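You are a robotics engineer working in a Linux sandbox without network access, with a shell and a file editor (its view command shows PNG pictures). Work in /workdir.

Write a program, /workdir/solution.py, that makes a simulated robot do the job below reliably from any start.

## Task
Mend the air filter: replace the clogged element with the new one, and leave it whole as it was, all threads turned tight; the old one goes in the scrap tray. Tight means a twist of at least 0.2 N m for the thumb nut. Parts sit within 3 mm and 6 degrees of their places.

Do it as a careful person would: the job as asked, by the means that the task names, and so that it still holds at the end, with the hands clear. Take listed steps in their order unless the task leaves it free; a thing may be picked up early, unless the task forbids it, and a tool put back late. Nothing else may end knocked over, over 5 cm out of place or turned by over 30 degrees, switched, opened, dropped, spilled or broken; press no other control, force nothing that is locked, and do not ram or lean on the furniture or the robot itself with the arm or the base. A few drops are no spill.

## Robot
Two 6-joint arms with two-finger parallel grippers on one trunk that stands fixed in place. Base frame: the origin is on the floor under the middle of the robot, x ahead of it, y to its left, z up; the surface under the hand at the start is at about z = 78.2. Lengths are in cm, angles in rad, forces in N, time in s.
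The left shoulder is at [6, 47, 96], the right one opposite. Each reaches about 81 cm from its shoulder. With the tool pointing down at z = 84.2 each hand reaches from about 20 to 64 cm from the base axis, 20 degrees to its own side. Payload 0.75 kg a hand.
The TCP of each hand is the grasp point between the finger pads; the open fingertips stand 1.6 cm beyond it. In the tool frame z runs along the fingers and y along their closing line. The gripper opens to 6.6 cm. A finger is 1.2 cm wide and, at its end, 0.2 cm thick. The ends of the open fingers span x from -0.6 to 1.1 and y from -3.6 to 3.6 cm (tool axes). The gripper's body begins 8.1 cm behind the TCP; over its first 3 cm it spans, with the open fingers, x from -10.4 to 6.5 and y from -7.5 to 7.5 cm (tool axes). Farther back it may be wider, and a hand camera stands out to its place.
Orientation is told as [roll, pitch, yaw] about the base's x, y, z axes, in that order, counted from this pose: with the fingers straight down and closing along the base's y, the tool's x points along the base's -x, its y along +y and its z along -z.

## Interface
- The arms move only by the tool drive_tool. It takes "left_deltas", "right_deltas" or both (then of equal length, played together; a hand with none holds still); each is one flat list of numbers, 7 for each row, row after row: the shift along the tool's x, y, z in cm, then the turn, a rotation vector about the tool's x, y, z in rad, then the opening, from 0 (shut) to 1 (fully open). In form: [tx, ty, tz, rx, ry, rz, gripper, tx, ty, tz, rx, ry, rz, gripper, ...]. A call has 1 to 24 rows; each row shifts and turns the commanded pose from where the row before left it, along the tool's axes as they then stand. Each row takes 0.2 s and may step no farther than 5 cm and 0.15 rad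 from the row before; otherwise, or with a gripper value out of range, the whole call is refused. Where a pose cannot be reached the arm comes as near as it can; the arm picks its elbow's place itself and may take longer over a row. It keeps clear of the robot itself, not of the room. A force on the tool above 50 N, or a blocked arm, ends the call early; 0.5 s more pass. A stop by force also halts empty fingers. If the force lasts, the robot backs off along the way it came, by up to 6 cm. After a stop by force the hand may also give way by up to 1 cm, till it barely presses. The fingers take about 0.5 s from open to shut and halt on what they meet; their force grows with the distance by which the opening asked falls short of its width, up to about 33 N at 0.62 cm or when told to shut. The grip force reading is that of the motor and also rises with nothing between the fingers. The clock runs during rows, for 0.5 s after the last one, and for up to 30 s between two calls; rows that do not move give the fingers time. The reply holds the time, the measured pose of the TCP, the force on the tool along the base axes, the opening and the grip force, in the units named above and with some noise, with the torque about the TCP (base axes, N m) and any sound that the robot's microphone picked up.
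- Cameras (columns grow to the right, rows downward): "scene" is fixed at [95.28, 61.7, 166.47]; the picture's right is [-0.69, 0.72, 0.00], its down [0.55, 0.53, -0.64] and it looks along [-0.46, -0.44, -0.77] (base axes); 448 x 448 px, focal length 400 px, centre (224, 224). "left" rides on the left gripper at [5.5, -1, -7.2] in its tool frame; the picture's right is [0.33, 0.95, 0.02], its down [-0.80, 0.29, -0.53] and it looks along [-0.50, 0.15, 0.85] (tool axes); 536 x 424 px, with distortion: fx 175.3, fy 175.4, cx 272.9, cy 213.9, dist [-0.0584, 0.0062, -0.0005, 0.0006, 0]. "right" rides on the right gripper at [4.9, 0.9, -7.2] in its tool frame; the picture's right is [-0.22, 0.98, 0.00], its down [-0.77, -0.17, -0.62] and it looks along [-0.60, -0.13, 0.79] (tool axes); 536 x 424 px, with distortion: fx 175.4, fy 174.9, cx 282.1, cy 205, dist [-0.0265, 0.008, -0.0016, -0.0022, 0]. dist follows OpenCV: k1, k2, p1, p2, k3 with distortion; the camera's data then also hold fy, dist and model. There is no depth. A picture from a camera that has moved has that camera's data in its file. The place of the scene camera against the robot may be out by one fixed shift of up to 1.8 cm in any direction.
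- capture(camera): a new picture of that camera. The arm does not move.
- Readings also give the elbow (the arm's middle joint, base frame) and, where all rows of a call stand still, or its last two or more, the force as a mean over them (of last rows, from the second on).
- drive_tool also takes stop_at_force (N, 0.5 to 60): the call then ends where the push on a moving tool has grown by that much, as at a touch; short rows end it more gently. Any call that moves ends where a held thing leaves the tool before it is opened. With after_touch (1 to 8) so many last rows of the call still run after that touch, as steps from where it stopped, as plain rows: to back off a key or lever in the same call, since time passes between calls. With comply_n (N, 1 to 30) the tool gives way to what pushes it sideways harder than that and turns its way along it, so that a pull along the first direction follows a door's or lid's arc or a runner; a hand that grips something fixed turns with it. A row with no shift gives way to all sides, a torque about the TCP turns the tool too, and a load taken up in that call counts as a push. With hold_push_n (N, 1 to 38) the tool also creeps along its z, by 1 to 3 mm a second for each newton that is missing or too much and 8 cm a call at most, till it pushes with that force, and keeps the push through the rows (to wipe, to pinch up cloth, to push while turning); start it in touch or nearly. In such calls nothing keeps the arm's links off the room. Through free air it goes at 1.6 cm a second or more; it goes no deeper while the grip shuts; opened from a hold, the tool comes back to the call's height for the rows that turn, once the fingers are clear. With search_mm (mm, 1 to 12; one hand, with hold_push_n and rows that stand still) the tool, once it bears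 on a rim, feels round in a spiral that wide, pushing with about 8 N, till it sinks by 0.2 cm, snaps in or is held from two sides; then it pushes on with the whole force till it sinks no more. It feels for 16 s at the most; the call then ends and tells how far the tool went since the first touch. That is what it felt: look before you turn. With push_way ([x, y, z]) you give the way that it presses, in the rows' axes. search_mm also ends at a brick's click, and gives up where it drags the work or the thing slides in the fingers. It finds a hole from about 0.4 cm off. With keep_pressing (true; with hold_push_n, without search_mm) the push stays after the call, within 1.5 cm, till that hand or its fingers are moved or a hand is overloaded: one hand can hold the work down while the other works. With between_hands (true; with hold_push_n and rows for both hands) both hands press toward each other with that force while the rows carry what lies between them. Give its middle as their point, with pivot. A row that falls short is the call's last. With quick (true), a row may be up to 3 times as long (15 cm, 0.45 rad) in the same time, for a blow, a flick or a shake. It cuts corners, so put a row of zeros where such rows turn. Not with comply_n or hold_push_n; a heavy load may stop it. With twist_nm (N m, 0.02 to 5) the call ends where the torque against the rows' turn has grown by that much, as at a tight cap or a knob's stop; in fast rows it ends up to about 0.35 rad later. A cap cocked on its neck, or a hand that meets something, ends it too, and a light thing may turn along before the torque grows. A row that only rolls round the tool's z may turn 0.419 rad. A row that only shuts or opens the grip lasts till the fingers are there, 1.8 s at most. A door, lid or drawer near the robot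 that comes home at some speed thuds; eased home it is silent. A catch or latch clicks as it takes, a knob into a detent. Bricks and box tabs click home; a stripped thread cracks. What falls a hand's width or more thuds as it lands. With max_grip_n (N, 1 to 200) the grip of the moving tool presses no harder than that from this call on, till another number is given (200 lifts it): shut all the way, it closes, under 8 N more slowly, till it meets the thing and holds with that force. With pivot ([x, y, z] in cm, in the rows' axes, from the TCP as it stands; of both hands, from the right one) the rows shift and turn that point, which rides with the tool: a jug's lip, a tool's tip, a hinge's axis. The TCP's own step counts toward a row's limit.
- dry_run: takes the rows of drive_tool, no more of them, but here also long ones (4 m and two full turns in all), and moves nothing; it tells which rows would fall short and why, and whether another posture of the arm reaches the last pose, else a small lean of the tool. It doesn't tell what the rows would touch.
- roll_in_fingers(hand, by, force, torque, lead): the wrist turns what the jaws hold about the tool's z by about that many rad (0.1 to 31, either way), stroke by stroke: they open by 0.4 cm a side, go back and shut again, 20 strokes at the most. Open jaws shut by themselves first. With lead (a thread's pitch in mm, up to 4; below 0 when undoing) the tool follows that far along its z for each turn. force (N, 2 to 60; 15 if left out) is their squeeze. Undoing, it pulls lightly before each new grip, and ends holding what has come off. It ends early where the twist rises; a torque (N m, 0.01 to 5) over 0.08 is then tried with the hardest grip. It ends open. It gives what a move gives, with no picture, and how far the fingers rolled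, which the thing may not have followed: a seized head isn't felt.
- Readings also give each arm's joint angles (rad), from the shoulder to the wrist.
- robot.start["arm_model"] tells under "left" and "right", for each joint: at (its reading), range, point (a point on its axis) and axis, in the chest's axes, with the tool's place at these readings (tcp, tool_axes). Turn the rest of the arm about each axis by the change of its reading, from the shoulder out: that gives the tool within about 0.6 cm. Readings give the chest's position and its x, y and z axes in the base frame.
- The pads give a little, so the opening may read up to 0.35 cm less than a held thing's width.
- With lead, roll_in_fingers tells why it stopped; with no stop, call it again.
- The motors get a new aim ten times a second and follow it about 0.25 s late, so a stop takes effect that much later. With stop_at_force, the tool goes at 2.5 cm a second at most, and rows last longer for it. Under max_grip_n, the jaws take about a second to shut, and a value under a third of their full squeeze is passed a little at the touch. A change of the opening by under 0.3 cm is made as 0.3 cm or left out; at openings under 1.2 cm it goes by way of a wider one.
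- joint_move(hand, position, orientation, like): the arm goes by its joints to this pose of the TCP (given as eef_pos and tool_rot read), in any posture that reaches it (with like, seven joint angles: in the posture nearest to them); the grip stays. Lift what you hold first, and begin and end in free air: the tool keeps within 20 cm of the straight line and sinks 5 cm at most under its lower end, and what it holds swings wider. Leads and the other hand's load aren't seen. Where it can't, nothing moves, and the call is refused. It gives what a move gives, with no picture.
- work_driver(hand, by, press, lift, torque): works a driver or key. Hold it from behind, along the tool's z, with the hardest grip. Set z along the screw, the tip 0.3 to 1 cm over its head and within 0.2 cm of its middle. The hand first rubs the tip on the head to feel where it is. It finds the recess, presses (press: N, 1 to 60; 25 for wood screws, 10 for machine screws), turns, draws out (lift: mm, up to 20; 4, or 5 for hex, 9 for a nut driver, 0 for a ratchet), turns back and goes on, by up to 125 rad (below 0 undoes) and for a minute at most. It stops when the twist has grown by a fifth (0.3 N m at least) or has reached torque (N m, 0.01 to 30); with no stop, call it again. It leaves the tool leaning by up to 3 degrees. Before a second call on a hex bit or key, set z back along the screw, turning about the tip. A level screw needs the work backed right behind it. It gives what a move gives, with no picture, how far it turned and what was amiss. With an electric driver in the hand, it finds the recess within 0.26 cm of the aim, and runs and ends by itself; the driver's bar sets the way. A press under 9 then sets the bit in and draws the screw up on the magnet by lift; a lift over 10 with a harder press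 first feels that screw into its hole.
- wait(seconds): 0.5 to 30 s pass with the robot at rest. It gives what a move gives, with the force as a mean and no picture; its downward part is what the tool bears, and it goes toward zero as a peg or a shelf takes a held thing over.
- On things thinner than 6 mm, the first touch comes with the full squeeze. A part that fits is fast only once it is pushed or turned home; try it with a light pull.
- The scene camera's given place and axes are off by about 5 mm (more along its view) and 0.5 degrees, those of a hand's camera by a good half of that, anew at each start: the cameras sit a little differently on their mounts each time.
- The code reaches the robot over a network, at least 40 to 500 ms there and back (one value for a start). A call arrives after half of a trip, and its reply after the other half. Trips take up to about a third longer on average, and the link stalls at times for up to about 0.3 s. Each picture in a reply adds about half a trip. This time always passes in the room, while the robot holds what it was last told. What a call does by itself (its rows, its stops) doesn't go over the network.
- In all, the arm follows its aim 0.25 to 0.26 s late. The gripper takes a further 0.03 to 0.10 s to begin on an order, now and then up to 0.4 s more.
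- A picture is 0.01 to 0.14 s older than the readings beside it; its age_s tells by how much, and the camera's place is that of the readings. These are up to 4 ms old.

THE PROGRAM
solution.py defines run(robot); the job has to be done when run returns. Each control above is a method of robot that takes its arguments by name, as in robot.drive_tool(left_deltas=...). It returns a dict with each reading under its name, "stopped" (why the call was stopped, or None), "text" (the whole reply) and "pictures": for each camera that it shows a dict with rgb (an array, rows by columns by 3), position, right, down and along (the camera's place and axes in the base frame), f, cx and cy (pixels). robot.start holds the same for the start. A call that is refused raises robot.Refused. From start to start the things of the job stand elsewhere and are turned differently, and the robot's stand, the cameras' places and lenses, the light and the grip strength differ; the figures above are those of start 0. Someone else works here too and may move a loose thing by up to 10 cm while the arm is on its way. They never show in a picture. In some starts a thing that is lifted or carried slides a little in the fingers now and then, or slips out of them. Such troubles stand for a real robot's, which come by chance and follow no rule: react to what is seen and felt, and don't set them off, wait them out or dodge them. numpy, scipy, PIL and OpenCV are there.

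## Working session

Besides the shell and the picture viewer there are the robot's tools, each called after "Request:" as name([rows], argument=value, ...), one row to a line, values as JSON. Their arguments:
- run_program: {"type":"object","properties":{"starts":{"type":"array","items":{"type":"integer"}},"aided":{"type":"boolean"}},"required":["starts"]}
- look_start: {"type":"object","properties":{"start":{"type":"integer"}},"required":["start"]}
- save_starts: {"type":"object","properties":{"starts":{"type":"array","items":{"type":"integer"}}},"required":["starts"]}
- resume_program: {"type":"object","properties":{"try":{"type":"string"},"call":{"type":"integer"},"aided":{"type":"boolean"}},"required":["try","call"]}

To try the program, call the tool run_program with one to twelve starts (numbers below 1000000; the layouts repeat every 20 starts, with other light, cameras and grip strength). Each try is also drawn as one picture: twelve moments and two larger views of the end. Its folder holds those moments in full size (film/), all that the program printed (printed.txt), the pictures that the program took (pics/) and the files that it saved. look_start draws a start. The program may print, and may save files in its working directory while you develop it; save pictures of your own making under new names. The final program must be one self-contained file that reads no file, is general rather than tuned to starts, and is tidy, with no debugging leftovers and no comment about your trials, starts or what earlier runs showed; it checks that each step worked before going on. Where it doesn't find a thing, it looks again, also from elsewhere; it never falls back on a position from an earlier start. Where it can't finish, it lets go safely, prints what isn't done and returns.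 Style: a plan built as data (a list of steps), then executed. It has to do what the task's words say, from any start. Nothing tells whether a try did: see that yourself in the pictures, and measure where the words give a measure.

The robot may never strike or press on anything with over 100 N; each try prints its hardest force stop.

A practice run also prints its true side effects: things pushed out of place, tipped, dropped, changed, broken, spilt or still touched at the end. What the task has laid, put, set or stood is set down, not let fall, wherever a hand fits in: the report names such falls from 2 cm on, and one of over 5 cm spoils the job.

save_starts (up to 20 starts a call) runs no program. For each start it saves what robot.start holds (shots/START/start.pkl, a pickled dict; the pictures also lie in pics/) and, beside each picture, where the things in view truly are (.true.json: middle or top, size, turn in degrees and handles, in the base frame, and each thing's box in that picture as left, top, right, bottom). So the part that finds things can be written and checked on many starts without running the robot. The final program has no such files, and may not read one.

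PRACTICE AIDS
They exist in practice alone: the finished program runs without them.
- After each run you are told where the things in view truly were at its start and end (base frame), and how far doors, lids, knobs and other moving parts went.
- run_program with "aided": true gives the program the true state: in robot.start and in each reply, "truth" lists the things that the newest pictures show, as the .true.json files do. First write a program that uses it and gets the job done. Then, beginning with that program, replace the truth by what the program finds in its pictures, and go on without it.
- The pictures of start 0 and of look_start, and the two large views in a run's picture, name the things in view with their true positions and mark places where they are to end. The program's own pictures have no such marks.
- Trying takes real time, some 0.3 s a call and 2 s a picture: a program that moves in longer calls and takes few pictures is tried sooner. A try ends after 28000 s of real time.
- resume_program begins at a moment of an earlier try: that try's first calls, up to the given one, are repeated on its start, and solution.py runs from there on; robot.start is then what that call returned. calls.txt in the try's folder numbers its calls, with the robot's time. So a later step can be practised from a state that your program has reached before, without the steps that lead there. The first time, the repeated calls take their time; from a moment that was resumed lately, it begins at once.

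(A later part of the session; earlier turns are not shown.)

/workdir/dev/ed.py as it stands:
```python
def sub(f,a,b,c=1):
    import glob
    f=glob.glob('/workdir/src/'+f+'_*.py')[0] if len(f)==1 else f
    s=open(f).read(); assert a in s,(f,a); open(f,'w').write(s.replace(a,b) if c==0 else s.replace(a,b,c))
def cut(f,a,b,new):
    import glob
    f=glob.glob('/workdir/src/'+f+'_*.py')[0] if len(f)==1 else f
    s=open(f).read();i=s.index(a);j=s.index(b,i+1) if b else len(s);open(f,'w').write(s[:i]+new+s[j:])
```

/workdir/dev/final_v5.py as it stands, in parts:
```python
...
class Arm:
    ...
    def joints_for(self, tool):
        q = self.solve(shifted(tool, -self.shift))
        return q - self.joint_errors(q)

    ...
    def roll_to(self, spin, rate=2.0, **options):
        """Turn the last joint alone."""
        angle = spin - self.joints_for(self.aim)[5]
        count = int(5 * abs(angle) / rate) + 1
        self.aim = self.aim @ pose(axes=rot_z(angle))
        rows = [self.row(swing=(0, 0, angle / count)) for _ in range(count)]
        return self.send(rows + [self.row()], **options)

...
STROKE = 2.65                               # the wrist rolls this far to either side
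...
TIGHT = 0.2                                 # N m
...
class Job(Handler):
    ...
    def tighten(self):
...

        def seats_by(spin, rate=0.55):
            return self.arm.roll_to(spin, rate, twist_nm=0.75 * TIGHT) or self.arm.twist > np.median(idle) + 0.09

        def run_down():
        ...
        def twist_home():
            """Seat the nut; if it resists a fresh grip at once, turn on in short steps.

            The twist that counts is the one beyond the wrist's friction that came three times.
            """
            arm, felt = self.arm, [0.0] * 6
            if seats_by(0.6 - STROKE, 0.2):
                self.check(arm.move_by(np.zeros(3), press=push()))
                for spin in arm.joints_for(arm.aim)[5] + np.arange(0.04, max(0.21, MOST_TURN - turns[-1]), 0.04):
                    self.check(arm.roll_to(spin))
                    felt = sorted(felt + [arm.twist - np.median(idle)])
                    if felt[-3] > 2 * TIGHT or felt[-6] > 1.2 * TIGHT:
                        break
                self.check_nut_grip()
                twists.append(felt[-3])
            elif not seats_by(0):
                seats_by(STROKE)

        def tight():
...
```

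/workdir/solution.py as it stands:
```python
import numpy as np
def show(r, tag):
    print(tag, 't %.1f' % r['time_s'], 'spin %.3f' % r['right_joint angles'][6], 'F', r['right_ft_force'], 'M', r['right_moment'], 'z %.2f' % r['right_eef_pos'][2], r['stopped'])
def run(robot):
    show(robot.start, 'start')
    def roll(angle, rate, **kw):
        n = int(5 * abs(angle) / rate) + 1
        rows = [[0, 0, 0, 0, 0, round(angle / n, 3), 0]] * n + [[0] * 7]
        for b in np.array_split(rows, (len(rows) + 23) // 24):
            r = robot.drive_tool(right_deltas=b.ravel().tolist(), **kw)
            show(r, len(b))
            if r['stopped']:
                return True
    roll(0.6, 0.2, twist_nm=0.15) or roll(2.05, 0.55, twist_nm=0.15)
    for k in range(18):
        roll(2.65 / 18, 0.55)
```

```bash
cd /workdir/dev && cat > y1.py <<'E'
from ed import *
sub('j','''        def seats_by(spin, rate=0.55):
            return self.arm.roll_to(spin, rate, twist_nm=0.75 * TIGHT) or self.arm.twist > np.median(idle) + 0.09
''','''        def seats_by(end, rate):
            """Roll on, feeling the twist so often that a seated nut cannot take the filter far round with it."""
            arm, start = self.arm, self.arm.joints_for(self.arm.aim)[5]
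            return any(arm.roll_to(spin, rate, twist_nm=0.75 * TIGHT) or arm.twist > np.median(idle) + 0.09
                       for spin in np.linspace(start, end, int((end - start) / 0.32) + 2)[1:])
''')
sub('j','''            elif not seats_by(0):
                seats_by(STROKE)
''','''            else:
                seats_by(STROKE, 0.55)
''')
E
python3 y1.py && cd .. && python3 dev/final.py && diff solution.py dev/final_v5.py
```

```text
once ['run']
attrs never read set()
undefined {'trouble'}
2089 lines; long: []
[]
1978,1982c1978,1979
<         def seats_by(end, rate):
<             """Roll on, feeling the twist so often that a seated nut cannot take the filter far round with it."""
<             arm, start = self.arm, self.arm.joints_for(self.arm.aim)[5]
<             return any(arm.roll_to(spin, rate, twist_nm=0.75 * TIGHT) or arm.twist > np.median(idle) + 0.09
<                        for spin in np.linspace(start, end, int((end - start) / 0.32) + 2)[1:])
---
>         def seats_by(spin, rate=0.55):
>             return self.arm.roll_to(spin, rate, twist_nm=0.75 * TIGHT) or self.arm.twist > np.median(idle) + 0.09
2009,2010c2006,2007
<             else:
<                 seats_by(STROKE, 0.55)
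---
>             elif not seats_by(0):
>                 seats_by(STROKE)
```

Request:
run_program(starts=[237,261,262,264,266,272,273,277])

```text
start 237: the program ran to its end; ended at 1315 s after 783 calls; force stops 0; side effects: none; picture: runs/055_start237/film.png
truly, at the start (base frame, cm): air filter base middle [44.6, -3.4, 84.8], turned -48.0 degrees; new element middle [42.2, 20.3, 81.5], turned -14.0 degrees; element retainer middle [44.6, -3.4, 88.5], turned -48.0 degrees; filter bowl middle [44.6, -3.4, 86.2], turned -48.0 degrees; thumb nut middle [44.6, -3.4, 90.7], turned -68.0 degrees; clogged element middle [44.6, -3.4, 85.1], turned -48.0 degrees; scrap top [35.5, -28.3, 78.9], turned -93.0 degrees; scrap tray middle [35.5, -28.3, 80.0], turned -93.0 degrees; spares board middle [47.7, 13.4, 79.0], turned -101.0 degrees; airbrush needle stop middle [60.7, -38.5, 79.1], turned to 0.0 degrees (shut 0.0, open 360.0); airbrush middle [59.9, -45.0, 79.4], turned -86.0 degrees
truly, at the end (base frame, cm): air filter base middle [42.5, -6.3, 84.8], turned -68.0 degrees; new element middle [42.6, -6.3, 85.1], turned 130.0 degrees; element retainer middle [42.6, -6.3, 88.5], turned -174.0 degrees; filter bowl middle [42.6, -6.3, 86.2], turned 172.0 degrees; thumb nut middle [42.5, -6.3, 90.6], turned -55.0 degrees; clogged element middle [35.6, -28.5, 81.5], turned 74.0 degrees; scrap top [35.6, -28.3, 78.9], turned -93.0 degrees; air filter leaflet middle [42.9, 46.7, 91.1], turned -91.0 degrees; scrap tray middle [35.6, -28.3, 80.0], turned -93.0 degrees
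truly, parts that move: airbrush needle stop turns from 0 (shut) to 360 (open) degrees: 0 at the start, 0 to 0 on the way, 0 at the end; airbrush air button slides from 0 (shut) to 2 (open) mm: -0 at the start, -0 to -0 on the way, -0 at the end; airbrush paint lever turns from 0 (shut) to 22 (open) degrees: -0 at the start, -0 to -0 on the way, -0 at the end
find the filter, the new element and the tray
unscrew the thumb nut
lay the thumb nut aside
lay the bowl aside
lay the retainer aside
put the clogged element in the scrap tray
fit the new element
fit the retainer
fit the bowl
put the thumb nut on
tighten the thumb nut
  twisted with 0.28 N m
leave the filter in its place
take the hands clear
The filter is mended.

start 261: the program ran to its end; ended at 1250 s after 736 calls; force stops 0; side effects: none; picture: runs/055_start261/film.png
truly, at the start (base frame, cm): air filter base middle [39.5, -9.3, 84.4], turned -46.0 degrees; new element middle [46.9, 15.7, 81.8], turned -92.0 degrees; element retainer middle [39.5, -9.3, 87.9], turned -46.0 degrees; filter bowl middle [39.5, -9.3, 85.6], turned -46.0 degrees; thumb nut middle [39.5, -9.3, 89.9], turned -110.0 degrees; clogged element middle [39.5, -9.3, 84.6], turned -46.0 degrees; scrap top [41.0, -37.0, 78.8], turned -74.0 degrees; spares board middle [46.7, 12.9, 78.8], turned -145.0 degrees; scrap tray middle [41.0, -37.0, 80.0], turned -74.0 degrees; air hose middle [66.7, -2.3, 79.2]; used cotton swab middle [67.2, 6.5, 78.6], turned -93.0 degrees
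truly, at the end (base frame, cm): air filter base middle [39.2, -9.5, 84.4], turned -47.0 degrees; new element middle [39.2, -9.6, 84.6], turned 178.0 degrees; element retainer middle [39.2, -9.5, 87.9], turned 96.0 degrees; filter bowl middle [39.2, -9.5, 85.6], turned -124.0 degrees; thumb nut middle [39.2, -9.5, 89.8], turned -174.0 degrees; clogged element middle [41.4, -37.2, 81.3], turned -130.0 degrees; scrap top [41.0, -37.0, 78.8], turned -74.0 degrees; air filter leaflet middle [46.9, 45.3, 92.6], turned -94.0 degrees; scrap tray middle [41.0, -37.0, 80.0], turned -74.0 degrees; airbrush needle stop middle [57.7, -41.8, 78.9], turned to 0.0 degrees (shut 0.0, open 360.0)
truly, parts that move: airbrush needle stop turns from 0 (shut) to 360 (open) degrees: 0 at the start, 0 to 0 on the way, 0 at the end; airbrush air button slides from 0 (shut) to 2 (open) mm: -0 at the start, -0 to -0 on the way, -0 at the end; airbrush paint lever turns from 0 (shut) to 22 (open) degrees: -0 at the start, -0 to -0 on the way, -0 at the end
find the filter, the new element and the tray
unscrew the thumb nut
lay the thumb nut aside
lay the bowl aside
lay the retainer aside
put the clogged element in the scrap tray
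fit the new element
fit the retainer
fit the bowl
put the thumb nut on
tighten the thumb nut
  twisted with 0.40 N m
leave the filter in its place
take the hands clear
The filter is mended.

start 262: the program ran to its end; ended at 1125 s after 837 calls; force stops 0; side effects: none; picture: runs/055_start262/film.png
truly, at the start (base frame, cm): air filter base middle [42.3, 2.9, 83.7], turned -104.0 degrees; new element middle [41.7, 21.7, 81.0], turned -153.0 degrees; element retainer middle [42.3, 2.9, 87.3], turned -104.0 degrees; filter bowl middle [42.3, 2.9, 85.0], turned -104.0 degrees; thumb nut middle [42.3, 2.9, 89.4], turned -104.0 degrees; clogged element middle [42.3, 2.9, 84.0], turned -104.0 degrees; scrap top [44.9, -18.4, 77.9], turned -98.0 degrees; spares board middle [40.1, 19.7, 78.0], turned -89.0 degrees; scrap tray middle [44.9, -18.4, 79.0], turned -98.0 degrees; air filter leaflet middle [41.4, 50.5, 91.0], turned -81.0 degrees
truly, at the end (base frame, cm): air filter base middle [42.1, 3.1, 83.7], turned -105.0 degrees; new element middle [42.2, 3.1, 84.0], turned 1.0 degrees; element retainer middle [42.2, 3.1, 87.3], turned -38.0 degrees; filter bowl middle [42.1, 3.2, 85.0], turned -72.0 degrees; thumb nut middle [42.1, 3.1, 89.4], turned -107.0 degrees; clogged element middle [44.9, -18.4, 80.4], turned -131.0 degrees; scrap top [44.9, -18.4, 77.9], turned -98.0 degrees; air filter leaflet middle [41.4, 50.5, 91.0], turned -81.0 degrees; spares board middle [40.1, 19.7, 78.0], turned -89.0 degrees; scrap tray middle [44.9, -18.4, 79.0], turned -98.0 degrees
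truly, parts that move: airbrush needle stop turns from 0 (shut) to 360 (open) degrees: 0 at the start, 0 to 0 on the way, 0 at the end; airbrush air button slides from 0 (shut) to 2 (open) mm: -0 at the start, -0 to -0 on the way, -0 at the end
find the filter, the new element and the tray
unscrew the thumb nut
lay the thumb nut aside
lay the bowl aside
lay the retainer aside
put the clogged element in the scrap tray
fit the new element
fit the retainer
fit the bowl
put the thumb nut on
tighten the thumb nut
  the left arm stopped: it does not get to the height
  twisted with 0.32 N m
leave the filter in its place
take the hands clear
The filter is mended.

start 264: the program ran to its end; ended at 1278 s after 998 calls; force stops 0; side effects: none; picture: runs/055_start264/film.png
truly, at the start (base frame, cm): air filter base middle [43.6, 1.6, 84.3], turned -127.0 degrees; new element middle [37.8, 23.5, 81.5], turned -38.0 degrees; element retainer middle [43.6, 1.6, 87.8], turned -127.0 degrees; filter bowl middle [43.6, 1.6, 85.6], turned -127.0 degrees; thumb nut middle [43.6, 1.6, 89.8], turned -127.0 degrees; clogged element middle [43.6, 1.6, 84.5], turned -127.0 degrees; scrap top [52.0, -17.4, 78.6], turned -101.0 degrees; spares board middle [42.5, 24.0, 78.6], turned -43.0 degrees; scrap tray middle [52.0, -17.4, 79.7], turned -101.0 degrees; used cotton swab middle [64.1, 21.3, 78.4], turned -79.0 degrees; airbrush needle stop middle [66.7, -27.9, 78.8], turned to 0.0 degrees (shut 0.0, open 360.0)
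truly, at the end (base frame, cm): air filter base middle [42.5, 1.9, 84.3], turned -134.0 degrees; new element middle [42.5, 1.9, 84.5], turned -144.0 degrees; element retainer middle [42.5, 1.9, 87.8], turned 120.0 degrees; filter bowl middle [42.5, 1.9, 85.6], turned -135.0 degrees; thumb nut middle [42.5, 1.9, 89.8], turned -110.0 degrees; clogged element middle [52.2, -17.4, 81.1], turned -162.0 degrees; scrap top [52.0, -17.4, 78.6], turned -101.0 degrees; air filter leaflet middle [42.8, 56.3, 92.1], turned -81.0 degrees; spares board middle [42.5, 24.0, 78.6], turned -43.0 degrees
truly, parts that move: airbrush needle stop turns from 0 (shut) to 360 (open) degrees: 0 at the start, 0 to 0 on the way, 0 at the end; airbrush air button slides from 0 (shut) to 2 (open) mm: -0 at the start, -0 to -0 on the way, -0 at the end
find the filter, the new element and the tray
unscrew the thumb nut
  the filter tips rather than slides
  the left arm stopped: out of reach
  the filter tips rather than slides
lay the thumb nut aside
lay the bowl aside
lay the retainer aside
put the clogged element in the scrap tray
fit the new element
fit the retainer
fit the bowl
put the thumb nut on
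tighten the thumb nut
  the filter tips rather than slides
  twisted with 0.36 N m
leave the filter in its place
take the hands clear
The filter is mended.

start 266: the program ran to its end; ended at 1209 s after 821 calls; force stops 0; side effects: none; picture: runs/055_start266/film.png
truly, at the start (base frame, cm): air filter base middle [46.4, 6.6, 84.5], turned -63.0 degrees; new element middle [48.4, 24.0, 81.8], turned -82.0 degrees; element retainer middle [46.4, 6.6, 88.1], turned -63.0 degrees; filter bowl middle [46.4, 6.6, 85.8], turned -63.0 degrees; thumb nut middle [46.4, 6.6, 90.2], turned -63.0 degrees; clogged element middle [46.4, 6.6, 84.8], turned -63.0 degrees; scrap top [49.2, -16.4, 78.7], turned -77.0 degrees; scrap tray middle [49.2, -16.4, 79.7], turned -77.0 degrees; spares board middle [48.4, 22.9, 78.8], turned -86.0 degrees; air filter leaflet middle [41.3, 58.1, 92.4], turned -79.0 degrees; used cotton swab middle [67.9, 28.1, 78.5], turned -77.0 degrees
truly, at the end (base frame, cm): air filter base middle [46.4, 6.6, 84.5], turned -63.0 degrees; new element middle [46.5, 6.6, 84.8], turned -132.0 degrees; element retainer middle [46.5, 6.7, 88.1], turned -31.0 degrees; filter bowl middle [46.4, 6.6, 85.8], turned -163.0 degrees; thumb nut middle [46.4, 6.6, 90.2], turned -25.0 degrees; clogged element middle [49.1, -15.4, 81.2], turned -35.0 degrees; scrap top [49.2, -16.4, 78.7], turned -77.0 degrees; air filter leaflet middle [41.3, 58.1, 92.4], turned -79.0 degrees; spares board middle [48.4, 22.9, 78.8], turned -86.0 degrees; scrap tray middle [49.2, -16.4, 79.7], turned -77.0 degrees
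truly, parts that move: airbrush needle stop turns from 0 (shut) to 360 (open) degrees: 0 at the start, 0 to 0 on the way, 0 at the end; airbrush air button slides from 0 (shut) to 2 (open) mm: -0 at the start, -0 to -0 on the way, -0 at the end
find the filter, the new element and the tray
unscrew the thumb nut
lay the thumb nut aside
lay the bowl aside
lay the retainer aside
put the clogged element in the scrap tray
fit the new element
fit the retainer
fit the bowl
  the bowl is not where it was
put the thumb nut on
tighten the thumb nut
  twisted with 0.38 N m
leave the filter in its place
take the hands clear
The filter is mended.

start 272: the program ran to its end; ended at 1152 s after 792 calls; force stops 0; side effects: none; picture: runs/055_start272/film.png
truly, at the start (base frame, cm): air filter base middle [42.5, 1.5, 83.8], turned -117.0 degrees; new element middle [45.4, 30.2, 81.0], turned 35.0 degrees; element retainer middle [42.5, 1.5, 87.5], turned -117.0 degrees; filter bowl middle [42.5, 1.5, 85.2], turned -117.0 degrees; thumb nut middle [42.5, 1.5, 89.6], turned -117.0 degrees; clogged element middle [42.5, 1.5, 84.1], turned -117.0 degrees; scrap top [50.8, -15.1, 77.9], turned -80.0 degrees; spares board middle [43.3, 28.7, 78.0], turned -101.0 degrees; scrap tray middle [50.8, -15.1, 79.1], turned -80.0 degrees
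truly, at the end (base frame, cm): air filter base middle [40.6, 3.7, 83.8], turned -119.0 degrees; new element middle [40.6, 3.7, 84.1], turned -4.0 degrees; element retainer middle [40.6, 3.7, 87.5], turned -84.0 degrees; filter bowl middle [40.7, 3.7, 85.2], turned 123.0 degrees; thumb nut middle [40.6, 3.7, 89.6], turned 87.0 degrees; clogged element middle [51.1, -15.1, 80.5], turned -144.0 degrees; scrap top [50.8, -15.1, 77.9], turned -80.0 degrees; spares board middle [43.3, 28.7, 78.0], turned -101.0 degrees; air filter leaflet middle [47.8, 63.7, 91.4], turned -87.0 degrees
truly, parts that move: airbrush needle stop turns from 0 (shut) to 360 (open) degrees: 0 at the start, 0 to 0 on the way, 0 at the end; airbrush air button slides from 0 (shut) to 2 (open) mm: -0 at the start, -0 to -0 on the way, -0 at the end; airbrush paint lever turns from 0 (shut) to 22 (open) degrees: -0 at the start, -0 to -0 on the way, -0 at the end
find the filter, the new element and the tray
unscrew the thumb nut
lay the thumb nut aside
lay the bowl aside
lay the retainer aside
put the clogged element in the scrap tray
fit the new element
fit the retainer
fit the bowl
put the thumb nut on
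  the fingers missed the thumb nut
tighten the thumb nut
  twisted with 0.47 N m
leave the filter in its place
take the hands clear
The filter is mended.

start 273: the program ran to its end; ended at 977 s after 773 calls; force stops 0; side effects: none; picture: runs/055_start273/film.png
truly, at the start (base frame, cm): air filter base middle [44.3, 3.3, 84.7], turned -112.0 degrees; new element middle [47.6, 24.3, 82.1], turned -74.0 degrees; element retainer middle [44.3, 3.3, 88.2], turned -112.0 degrees; filter bowl middle [44.3, 3.3, 86.0], turned -112.0 degrees; thumb nut middle [44.3, 3.3, 90.5], turned -56.0 degrees; clogged element middle [44.3, 3.3, 85.0], turned -112.0 degrees; scrap top [40.6, -27.2, 79.1], turned -94.0 degrees; spares board middle [47.4, 22.1, 79.2], turned -79.0 degrees; scrap tray middle [40.6, -27.2, 80.2], turned -94.0 degrees; air filter leaflet middle [49.9, 53.2, 92.2], turned -93.0 degrees; mixing cup middle [64.8, 37.6, 80.8], turned -139.0 degrees; used cotton swab middle [68.0, 17.2, 78.9], turned -89.0 degrees
truly, at the end (base frame, cm): air filter base middle [42.5, 5.4, 84.7], turned -112.0 degrees; new element middle [42.6, 5.4, 85.0], turned -144.0 degrees; element retainer middle [42.5, 5.4, 88.2], turned -124.0 degrees; filter bowl middle [42.6, 5.4, 86.0], turned 122.0 degrees; thumb nut middle [42.5, 5.4, 90.2], turned -1.0 degrees; clogged element middle [40.4, -25.8, 81.6], turned -168.0 degrees; scrap top [40.8, -27.1, 79.1], turned -94.0 degrees; scrap tray middle [40.8, -27.1, 80.2], turned -94.0 degrees; air filter leaflet middle [49.9, 53.2, 92.2], turned -93.0 degrees; spares board middle [47.4, 22.1, 79.2], turned -79.0 degrees
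truly, parts that move: airbrush needle stop turns from 0 (shut) to 360 (open) degrees: 0 at the start, 0 to 0 on the way, 0 at the end; airbrush paint lever turns from 0 (shut) to 22 (open) degrees: -0 at the start, -0 to -0 on the way, -0 at the end; airbrush air button slides from 0 (shut) to 2 (open) mm: -0 at the start, -0 to -0 on the way, -0 at the end
find the filter, the new element and the tray
unscrew the thumb nut
lay the thumb nut aside
lay the bowl aside
lay the retainer aside
put the clogged element in the scrap tray
fit the new element
fit the retainer
fit the bowl
put the thumb nut on
tighten the thumb nut
  twisted with 0.36 N m
leave the filter in its place
take the hands clear
The filter is mended.

start 277: the program ran to its end; ended at 1026 s after 788 calls; force stops 0; side effects: none; picture: runs/055_start277/film.png
truly, at the start (base frame, cm): air filter base middle [44.6, -3.4, 84.8], turned -48.0 degrees; new element middle [42.2, 20.3, 81.5], turned -15.0 degrees; element retainer middle [44.6, -3.4, 88.5], turned -48.0 degrees; filter bowl middle [44.6, -3.4, 86.2], turned -48.0 degrees; thumb nut middle [44.6, -3.4, 90.7], turned -68.0 degrees; clogged element middle [44.6, -3.4, 85.1], turned -48.0 degrees; scrap top [35.5, -28.3, 78.9], turned -93.0 degrees; scrap tray middle [35.5, -28.3, 80.0], turned -93.0 degrees; spares board middle [47.7, 13.4, 79.0], turned -101.0 degrees; airbrush needle stop middle [60.7, -38.5, 79.1], turned to 0.0 degrees (shut 0.0, open 360.0)
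truly, at the end (base frame, cm): air filter base middle [44.5, -3.6, 84.8], turned -49.0 degrees; new element middle [44.5, -3.6, 85.1], turned 147.0 degrees; element retainer middle [44.5, -3.6, 88.5], turned -172.0 degrees; filter bowl middle [44.5, -3.5, 86.2], turned 143.0 degrees; thumb nut middle [44.5, -3.6, 90.6], turned 55.0 degrees; clogged element middle [35.7, -28.4, 81.5], turned 152.0 degrees; scrap top [35.5, -28.3, 78.9], turned -93.0 degrees; air filter leaflet middle [42.9, 46.7, 91.1], turned -91.0 degrees; scrap tray middle [35.5, -28.3, 80.0], turned -93.0 degrees; spares board middle [47.7, 13.4, 79.0], turned -101.0 degrees
truly, parts that move: airbrush needle stop turns from 0 (shut) to 360 (open) degrees: 0 at the start, 0 to 0 on the way, 0 at the end; airbrush air button slides from 0 (shut) to 2 (open) mm: -0 at the start, -0 to -0 on the way, -0 at the end; airbrush paint lever turns from 0 (shut) to 22 (open) degrees: -0 at the start, -0 to -0 on the way, -0 at the end
find the filter, the new element and the tray
unscrew the thumb nut
  the filter tips rather than slides
lay the thumb nut aside
lay the bowl aside
lay the retainer aside
put the clogged element in the scrap tray
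fit the new element
fit the retainer
fit the bowl
put the thumb nut on
tighten the thumb nut
  the filter tips rather than slides
  twisted with 0.44 N m
leave the filter in its place
take the hands clear
The filter is mended.
```

```bash
cd /workdir && cmp solution.py runs/055_start277/solution.py && echo same && cp solution.py dev/final_v6.py && rm -rf dev/src_v6 && cp -r src dev/src_v6 && cat > dev/ends.py <<'E'
import sys,glob
from PIL import Image,ImageDraw
ds=sorted(glob.glob('/workdir/runs/%s_*'%sys.argv[1]))
W=400;im=Image.new('RGB',(W*4,W*((len(ds)+3)//4)))
for i,d in enumerate(ds):
    f=sorted(glob.glob(d+'/film/*'))
    t=Image.open(f[-1]).convert('RGB');w,h=t.size
    t=t.crop((0,int(.3*h),int(.65*w),int(.95*h))).resize((W,W),Image.LANCZOS)
    ImageDraw.Draw(t).text((4,4),d.split('/')[-1]+' '+f[-1].split('/')[-1],fill='yellow');im.paste(t,(W*(i%4),W*(i//4)))
im.save('/tmp/ends.png')
E
ls runs/055_start277/film; python3 dev/ends.py 055
```

```text
same
00_0s.png
01_34s.png
02_96s.png
03_134s.png
04_186s.png
05_256s.png
06_357s.png
07_491s.png
08_675s.png
09_790s.png
10_923s.png
11_1026s.png
```

View /tmp/ends.png

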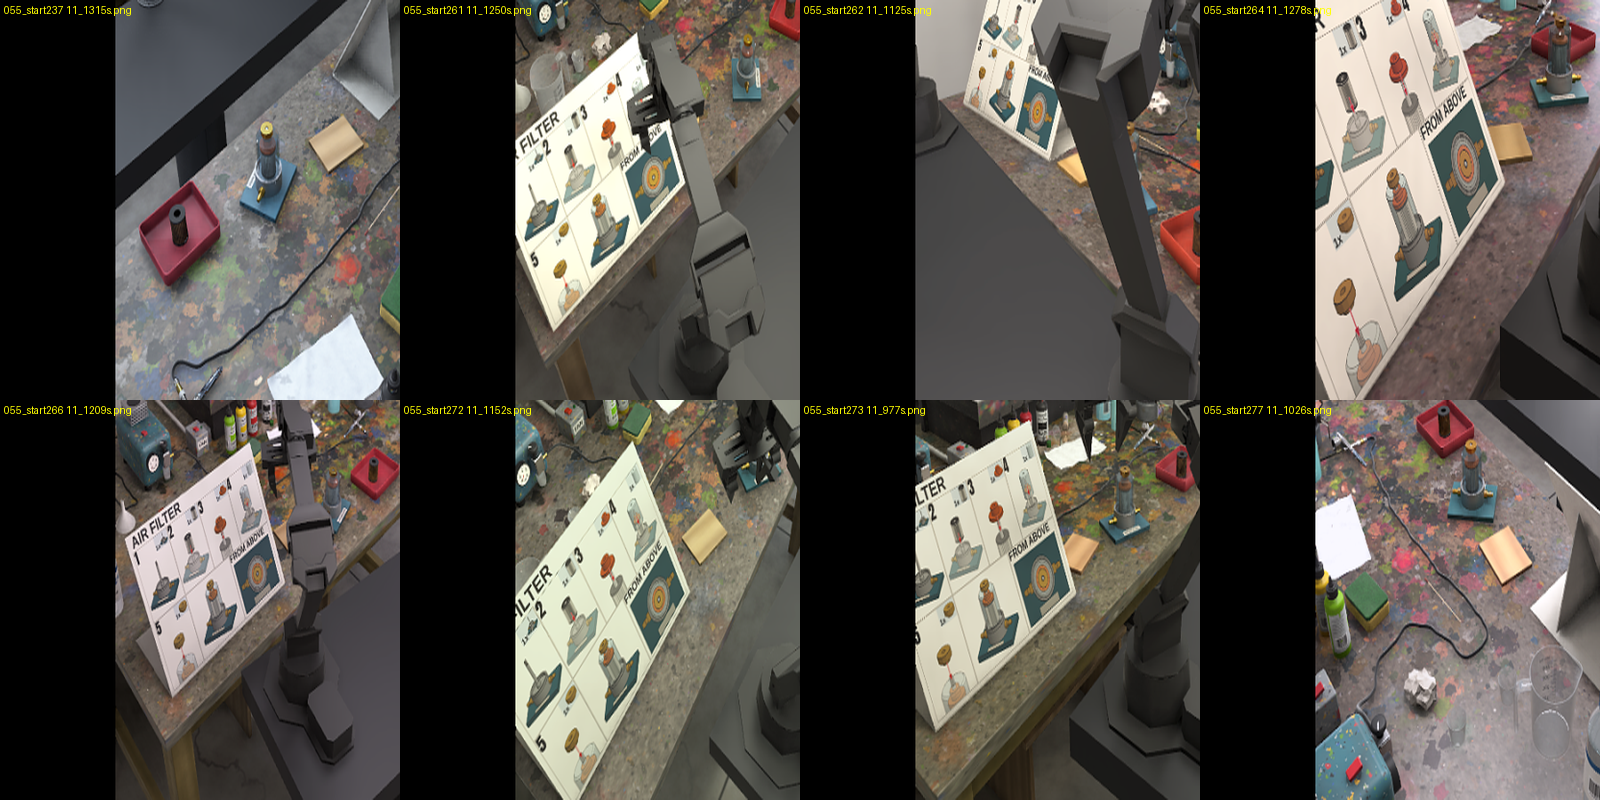

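Request:
run_program(starts=[260,263,265,267,268,269,270,271])

```text
start 260: the program ran to its end; ended at 1091 s after 720 calls; force stops 0; side effects: none; picture: runs/056_start260/film.png
truly, at the start (base frame, cm): air filter base middle [46.9, -10.9, 84.3], turned -80.0 degrees; new element middle [37.7, 13.9, 81.6], turned -164.0 degrees; element retainer middle [46.9, -10.9, 87.9], turned -80.0 degrees; filter bowl middle [46.9, -10.9, 85.6], turned -80.0 degrees; thumb nut middle [46.9, -10.9, 89.9], turned -80.0 degrees; clogged element middle [46.9, -10.9, 84.6], turned -80.0 degrees; scrap top [41.7, -28.2, 78.6], turned -126.0 degrees; spares board middle [35.7, 16.1, 78.7], turned -92.0 degrees; scrap tray middle [41.7, -28.2, 79.6], turned -126.0 degrees; airbrush needle stop middle [63.4, -36.7, 78.8], turned to 0.0 degrees (shut 0.0, open 360.0); airbrush middle [63.1, -43.2, 79.1], turned -81.0 degrees; nozzle cap middle [76.9, -40.5, 92.2], turned -87.0 degrees; used cotton swab middle [65.0, 12.5, 78.4], turned -84.0 degrees; air hose middle [68.2, 2.2, 79.1]; detail brush middle [70.9, -44.1, 78.5], turned 172.0 degrees; round squeeze bottle middle [76.9, -40.5, 84.7], turned -87.0 degrees
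truly, at the end (base frame, cm): air filter base middle [46.8, -10.9, 84.3], turned -79.0 degrees; new element middle [46.8, -11.0, 84.6], turned -159.0 degrees; element retainer middle [46.8, -10.9, 87.9], turned 130.0 degrees; filter bowl middle [46.9, -10.9, 85.6], turned -20.0 degrees; thumb nut middle [46.8, -10.9, 89.9], turned 2.0 degrees; clogged element middle [41.3, -27.6, 81.1], turned 29.0 degrees; scrap top [41.7, -28.2, 78.6], turned -126.0 degrees; air filter leaflet middle [38.8, 49.0, 91.4], turned -94.0 degrees; scrap tray middle [41.7, -28.2, 79.6], turned -126.0 degrees; spares board middle [35.7, 16.1, 78.7], turned -92.0 degrees
truly, parts that move: airbrush needle stop turns from 0 (shut) to 360 (open) degrees: 0 at the start, 0 to 0 on the way, 0 at the end; airbrush air button slides from 0 (shut) to 2 (open) mm: -0 at the start, -0 to -0 on the way, -0 at the end; airbrush paint lever turns from 0 (shut) to 22 (open) degrees: -0 at the start, -0 to -0 on the way, -0 at the end
find the filter, the new element and the tray
unscrew the thumb nut
lay the thumb nut aside
lay the bowl aside
lay the retainer aside
put the clogged element in the scrap tray
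fit the new element
fit the retainer
fit the bowl
put the thumb nut on
tighten the thumb nut
  twisted with 0.43 N m
leave the filter in its place
take the hands clear
The filter is mended.

start 263: the program ran to its end; ended at 948 s after 761 calls; force stops 0; side effects: none; picture: runs/056_start263/film.png
truly, at the start (base frame, cm): air filter base middle [37.9, 10.4, 84.7], turned -27.0 degrees; new element middle [39.0, 32.8, 82.0], turned 96.0 degrees; element retainer middle [37.9, 10.4, 88.2], turned -27.0 degrees; filter bowl middle [37.9, 10.4, 86.0], turned -27.0 degrees; thumb nut middle [37.9, 10.4, 90.2], turned -27.0 degrees; clogged element middle [37.9, 10.4, 84.9], turned -27.0 degrees; scrap top [41.9, -10.1, 79.1], turned -99.0 degrees; spares board middle [35.4, 31.7, 79.1], turned -75.0 degrees; scrap tray middle [41.9, -10.1, 80.2], turned -99.0 degrees; air filter leaflet middle [42.1, 65.3, 91.8], turned -78.0 degrees; mixing cup middle [60.4, 51.1, 80.7], turned -82.0 degrees; used cotton swab middle [64.4, 31.2, 78.8], turned -81.0 degrees; air hose middle [68.5, 22.1, 79.5]
truly, at the end (base frame, cm): air filter base middle [37.8, 10.5, 84.7], turned -27.0 degrees; new element middle [37.9, 10.6, 84.9], turned 53.0 degrees; element retainer middle [37.8, 10.5, 88.2], turned -79.0 degrees; filter bowl middle [37.9, 10.6, 86.0], turned 15.0 degrees; thumb nut middle [37.8, 10.5, 90.2], turned -87.0 degrees; clogged element middle [42.0, -9.4, 81.5], turned -78.0 degrees; scrap top [42.0, -10.2, 79.1], turned -99.0 degrees; spares board middle [35.4, 31.7, 79.1], turned -74.0 degrees; air filter leaflet middle [42.1, 65.3, 91.8], turned -78.0 degrees; scrap tray middle [42.0, -10.2, 80.2], turned -99.0 degrees
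truly, parts that move: airbrush needle stop turns from 0 (shut) to 360 (open) degrees: 0 at the start, 0 to 0 on the way, 0 at the end; airbrush air button slides from 0 (shut) to 2 (open) mm: -0 at the start, -0 to -0 on the way, -0 at the end
find the filter, the new element and the tray
unscrew the thumb nut
lay the thumb nut aside
lay the bowl aside
lay the retainer aside
  the retainer slipped out of the fingers
put the clogged element in the scrap tray
fit the new element
fit the retainer
fit the bowl
put the thumb nut on
tighten the thumb nut
  twisted with 0.44 N m
leave the filter in its place
take the hands clear
The filter is mended.

start 265: the program ran to its end; ended at 1087 s after 762 calls; force stops 0; side effects: none; picture: runs/056_start265/film.png
truly, at the start (base frame, cm): air filter base middle [34.3, 11.6, 84.6], turned -112.0 degrees; new element middle [42.0, 24.1, 81.9], turned 45.0 degrees; element retainer middle [34.3, 11.6, 88.1], turned -112.0 degrees; filter bowl middle [34.3, 11.6, 85.9], turned -112.0 degrees; thumb nut middle [34.3, 11.6, 90.2], turned -86.0 degrees; clogged element middle [34.3, 11.6, 84.8], turned -112.0 degrees; scrap top [41.4, -13.0, 79.0], turned -83.0 degrees; scrap tray middle [41.4, -13.0, 80.2], turned -83.0 degrees; spares board middle [39.6, 26.9, 79.1], turned -98.0 degrees; airbrush needle stop middle [56.0, -27.4, 79.2], turned to 0.0 degrees (shut 0.0, open 360.0); air filter leaflet middle [42.5, 57.6, 92.2], turned -102.0 degrees; used cotton swab middle [62.2, 21.5, 78.8], turned -89.0 degrees; airbrush middle [55.0, -33.8, 79.5], turned -87.0 degrees; air hose middle [65.5, 12.0, 79.5]; mixing cup middle [62.0, 44.0, 80.6], turned -70.0 degrees
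truly, at the end (base frame, cm): air filter base middle [34.2, 11.7, 84.6], turned -114.0 degrees; new element middle [34.2, 11.7, 84.8], turned 13.0 degrees; element retainer middle [34.2, 11.7, 88.1], turned -111.0 degrees; filter bowl middle [34.2, 11.7, 85.9], turned 176.0 degrees; thumb nut middle [34.2, 11.7, 90.1], turned 32.0 degrees; clogged element middle [41.3, -12.0, 81.5], turned -166.0 degrees; scrap top [41.4, -13.0, 79.0], turned -83.0 degrees; air filter leaflet middle [42.5, 57.6, 92.2], turned -102.0 degrees; spares board middle [39.6, 26.9, 79.1], turned -98.0 degrees; scrap tray middle [41.4, -13.0, 80.2], turned -83.0 degrees; airbrush middle [55.0, -33.8, 79.5], turned -87.0 degrees; airbrush needle stop middle [56.0, -27.4, 79.2], turned to 0.0 degrees (shut 0.0, open 360.0)
truly, parts that move: airbrush needle stop turns from 0 (shut) to 360 (open) degrees: 0 at the start, 0 to 0 on the way, 0 at the end
find the filter, the new element and the tray
unscrew the thumb nut
lay the thumb nut aside
lay the bowl aside
lay the retainer aside
put the clogged element in the scrap tray
fit the new element
fit the retainer
fit the bowl
put the thumb nut on
tighten the thumb nut
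  twisted with 0.31 N m
leave the filter in its place
take the hands clear
The filter is mended.

start 267: the program ran to its end; ended at 1333 s after 809 calls; force stops 0; side effects: none; picture: runs/056_start267/film.png
truly, at the start (base frame, cm): air filter base middle [47.9, 5.2, 83.4], turned -78.0 degrees; new element middle [58.1, 25.4, 80.6], turned -155.0 degrees; element retainer middle [47.9, 5.2, 87.1], turned -78.0 degrees; filter bowl middle [47.9, 5.2, 84.8], turned -78.0 degrees; thumb nut middle [47.9, 5.2, 89.4], turned 27.0 degrees; clogged element middle [47.9, 5.2, 83.7], turned -78.0 degrees; scrap top [48.3, -22.5, 77.5], turned -100.0 degrees; scrap tray middle [48.3, -22.5, 78.6], turned -100.0 degrees; spares board middle [59.9, 27.2, 77.6], turned -103.0 degrees; airbrush needle stop middle [61.3, -29.8, 77.7], turned to 0.0 degrees (shut 0.0, open 360.0); airbrush middle [59.1, -35.9, 78.0], turned -98.0 degrees
truly, at the end (base frame, cm): air filter base middle [45.9, 6.9, 83.4], turned -83.0 degrees; new element middle [45.9, 6.9, 83.7], turned -176.0 degrees; element retainer middle [45.9, 6.9, 87.1], turned -122.0 degrees; filter bowl middle [45.9, 6.9, 84.8], turned -113.0 degrees; thumb nut middle [45.9, 6.9, 89.2], turned 158.0 degrees; clogged element middle [48.9, -22.5, 80.1], turned 1.0 degrees; scrap top [48.3, -22.5, 77.5], turned -100.0 degrees; scrap tray middle [48.3, -22.5, 78.6], turned -100.0 degrees
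truly, parts that move: airbrush needle stop turns from 0 (shut) to 360 (open) degrees: 0 at the start, 0 to 0 on the way, 0 at the end; airbrush paint lever turns from 0 (shut) to 22 (open) degrees: -0 at the start, -0 to -0 on the way, -0 at the end; airbrush air button slides from 0 (shut) to 2 (open) mm: -0 at the start, -0 to -0 on the way, -0 at the end
find the filter, the new element and the tray
unscrew the thumb nut
lay the thumb nut aside
lay the bowl aside
lay the retainer aside
put the clogged element in the scrap tray
fit the new element
fit the retainer
fit the bowl
put the thumb nut on
tighten the thumb nut
  twisted with 0.41 N m
leave the filter in its place
take the hands clear
The filter is mended.

start 268: the program ran to its end; ended at 1020 s after 733 calls; force stops 0; side effects: none; picture: runs/056_start268/film.png
truly, at the start (base frame, cm): air filter base middle [47.1, 6.0, 84.1], turned -116.0 degrees; new element middle [45.5, 25.2, 81.4], turned -108.0 degrees; element retainer middle [47.1, 6.0, 87.7], turned -116.0 degrees; filter bowl middle [47.1, 6.0, 85.5], turned -116.0 degrees; thumb nut middle [47.1, 6.0, 90.0], turned 160.0 degrees; clogged element middle [47.1, 6.0, 84.4], turned -116.0 degrees; scrap top [40.0, -15.1, 78.3], turned -65.0 degrees; scrap tray middle [40.0, -15.1, 79.4], turned -65.0 degrees; spares board middle [46.0, 24.6, 78.4], turned -96.0 degrees; used cotton swab middle [63.1, 17.1, 78.2], turned -89.0 degrees; air hose middle [64.9, 7.6, 78.8]
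truly, at the end (base frame, cm): air filter base middle [45.0, 8.3, 84.1], turned -121.0 degrees; new element middle [45.0, 8.3, 84.4], turned 48.0 degrees; element retainer middle [45.0, 8.3, 87.7], turned -16.0 degrees; filter bowl middle [45.0, 8.3, 85.4], turned -20.0 degrees; thumb nut middle [45.0, 8.3, 89.8], turned -61.0 degrees; clogged element middle [39.9, -14.4, 80.9], turned 178.0 degrees; scrap top [40.0, -15.1, 78.3], turned -65.0 degrees; air filter leaflet middle [40.9, 56.3, 92.2], turned -92.0 degrees; spares board middle [46.0, 24.5, 78.4], turned -96.0 degrees; scrap tray middle [40.0, -15.1, 79.4], turned -65.0 degrees; cleaning pot lid middle [59.1, -50.9, 83.6], turned -87.0 degrees; airbrush middle [56.1, -38.2, 78.8], turned -86.0 degrees
truly, parts that move: airbrush needle stop turns from 0 (shut) to 360 (open) degrees: 0 at the start, 0 to 0 on the way, 0 at the end; airbrush air button slides from 0 (shut) to 2 (open) mm: -0 at the start, -0 to -0 on the way, -0 at the end
find the filter, the new element and the tray
unscrew the thumb nut
lay the thumb nut aside
lay the bowl aside
lay the retainer aside
put the clogged element in the scrap tray
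fit the new element
fit the retainer
fit the bowl
put the thumb nut on
tighten the thumb nut
  twisted with 0.46 N m
leave the filter in its place
take the hands clear
The filter is mended.

start 269: the program ran to its end; ended at 952 s after 771 calls; force stops 0; side effects: none; picture: runs/056_start269/film.png
truly, at the start (base frame, cm): air filter base middle [49.6, -11.7, 84.9], turned -117.0 degrees; new element middle [43.9, 13.2, 82.1], turned -108.0 degrees; element retainer middle [49.6, -11.7, 88.4], turned -117.0 degrees; filter bowl middle [49.6, -11.7, 86.2], turned -117.0 degrees; thumb nut middle [49.6, -11.7, 90.6], turned -177.0 degrees; clogged element middle [49.6, -11.7, 85.1], turned -117.0 degrees; scrap top [46.0, -32.7, 79.1], turned -89.0 degrees; scrap tray middle [46.0, -32.7, 80.2], turned -89.0 degrees; spares board middle [43.3, 15.3, 79.2], turned -115.0 degrees; airbrush needle stop middle [63.2, -36.9, 79.3], turned to 0.0 degrees (shut 0.0, open 360.0); airbrush middle [62.6, -43.3, 79.6], turned -84.0 degrees
truly, at the end (base frame, cm): air filter base middle [49.6, -11.8, 84.9], turned -117.0 degrees; new element middle [49.5, -11.8, 85.1], turned -76.0 degrees; element retainer middle [49.6, -11.8, 88.4], turned -79.0 degrees; filter bowl middle [49.6, -11.9, 86.2], turned -120.0 degrees; thumb nut middle [49.6, -11.8, 90.5], turned 145.0 degrees; clogged element middle [46.2, -32.6, 81.7], turned 70.0 degrees; scrap top [46.0, -32.7, 79.1], turned -89.0 degrees; air filter leaflet middle [44.0, 46.7, 92.7], turned -85.0 degrees; scrap tray middle [46.0, -32.7, 80.2], turned -89.0 degrees; spares board middle [43.3, 15.3, 79.2], turned -115.0 degrees
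truly, parts that move: airbrush needle stop turns from 0 (shut) to 360 (open) degrees: 0 at the start, 0 to 0 on the way, 0 at the end; airbrush air button slides from 0 (shut) to 2 (open) mm: -0 at the start, -0 to -0 on the way, -0 at the end; paint mixer shaft turns from 0 (shut) to 360 (open) degrees: -0 at the start, -0 to -0 on the way, -0 at the end; airbrush paint lever turns from 0 (shut) to 22 (open) degrees: -0 at the start, -0 to -0 on the way, -0 at the end
find the filter, the new element and the tray
unscrew the thumb nut
lay the thumb nut aside
lay the bowl aside
lay the retainer aside
put the clogged element in the scrap tray
fit the new element
fit the retainer
fit the bowl
put the thumb nut on
tighten the thumb nut
  twisted with 0.38 N m
leave the filter in its place
take the hands clear
The filter is mended.

start 270: the program ran to its end; ended at 1012 s after 732 calls; force stops 0; side effects: none; picture: runs/056_start270/film.png
truly, at the start (base frame, cm): air filter base middle [36.5, 8.0, 83.7], turned -148.0 degrees; new element middle [39.7, 28.5, 81.1], turned -100.0 degrees; element retainer middle [36.5, 8.0, 87.2], turned -148.0 degrees; filter bowl middle [36.5, 8.0, 85.0], turned -148.0 degrees; thumb nut middle [36.5, 8.0, 89.3], turned 56.0 degrees; clogged element middle [36.5, 8.0, 83.9], turned -148.0 degrees; scrap top [42.6, -16.0, 78.1], turned -54.0 degrees; scrap tray middle [42.6, -16.0, 79.2], turned -54.0 degrees; spares board middle [38.1, 27.8, 78.2], turned -58.0 degrees; used cotton swab middle [60.9, 22.9, 78.0], turned -82.0 degrees
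truly, at the end (base frame, cm): air filter base middle [36.4, 8.0, 83.7], turned -149.0 degrees; new element middle [36.4, 8.0, 83.9], turned -74.0 degrees; element retainer middle [36.4, 8.0, 87.2], turned -20.0 degrees; filter bowl middle [36.4, 8.0, 85.0], turned -2.0 degrees; thumb nut middle [36.4, 8.0, 89.1], turned -30.0 degrees; clogged element middle [43.1, -15.8, 80.6], turned -25.0 degrees; scrap top [42.6, -16.0, 78.1], turned -54.0 degrees; air filter leaflet middle [37.0, 59.4, 90.1], turned -82.0 degrees; spares board middle [38.1, 27.8, 78.2], turned -58.0 degrees; scrap tray middle [42.6, -16.0, 79.2], turned -54.0 degrees
truly, parts that move: airbrush needle stop turns from 0 (shut) to 360 (open) degrees: 0 at the start, 0 to 0 on the way, 0 at the end; airbrush paint lever turns from 0 (shut) to 22 (open) degrees: -0 at the start, -0 to -0 on the way, -0 at the end; airbrush air button slides from 0 (shut) to 2 (open) mm: -0 at the start, -0 to -0 on the way, -0 at the end
find the filter, the new element and the tray
unscrew the thumb nut
lay the thumb nut aside
lay the bowl aside
lay the retainer aside
put the clogged element in the scrap tray
fit the new element
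fit the retainer
fit the bowl
put the thumb nut on
tighten the thumb nut
  twisted with 0.26 N m
leave the filter in its place
take the hands clear
The filter is mended.

start 271: the program ran to its end; ended at 1137 s after 777 calls; force stops 0; side effects: none; picture: runs/056_start271/film.png
truly, at the start (base frame, cm): air filter base middle [42.1, -6.1, 83.3], turned -72.0 degrees; new element middle [42.0, 16.0, 80.7], turned -139.0 degrees; element retainer middle [42.1, -6.1, 86.9], turned -72.0 degrees; filter bowl middle [42.1, -6.1, 84.6], turned -72.0 degrees; thumb nut middle [42.1, -6.1, 88.8], turned -72.0 degrees; clogged element middle [42.1, -6.1, 83.6], turned -72.0 degrees; scrap top [39.9, -26.3, 77.7], turned -80.0 degrees; spares board middle [39.6, 11.6, 77.7], turned -104.0 degrees; scrap tray middle [39.9, -26.3, 78.7], turned -80.0 degrees; used cotton swab middle [64.3, 14.0, 77.5], turned -81.0 degrees; air hose middle [67.5, 3.6, 78.2]; air filter leaflet middle [38.9, 48.6, 91.0], turned -89.0 degrees
truly, at the end (base frame, cm): air filter base middle [41.6, -6.4, 83.3], turned -86.0 degrees; new element middle [41.6, -6.4, 83.6], turned 86.0 degrees; element retainer middle [41.6, -6.4, 86.9], turned -38.0 degrees; filter bowl middle [41.6, -6.4, 84.6], turned 52.0 degrees; thumb nut middle [41.6, -6.4, 88.8], turned 180.0 degrees; clogged element middle [39.7, -26.7, 80.1], turned 10.0 degrees; scrap top [39.9, -26.3, 77.7], turned -80.0 degrees; air filter leaflet middle [38.9, 48.6, 91.0], turned -89.0 degrees; scrap tray middle [39.9, -26.3, 78.7], turned -80.0 degrees; spares board middle [39.6, 11.6, 77.7], turned -104.0 degrees
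truly, parts that move: airbrush needle stop turns from 0 (shut) to 360 (open) degrees: 0 at the start, 0 to 0 on the way, 0 at the end; airbrush air button slides from 0 (shut) to 2 (open) mm: -0 at the start, -0 to -0 on the way, -0 at the end
find the filter, the new element and the tray
unscrew the thumb nut
lay the thumb nut aside
lay the bowl aside
lay the retainer aside
put the clogged element in the scrap tray
fit the new element
fit the retainer
fit the bowl
put the thumb nut on
tighten the thumb nut
  twisted with 0.32 N m
leave the filter in its place
take the hands clear
The filter is mended.
```

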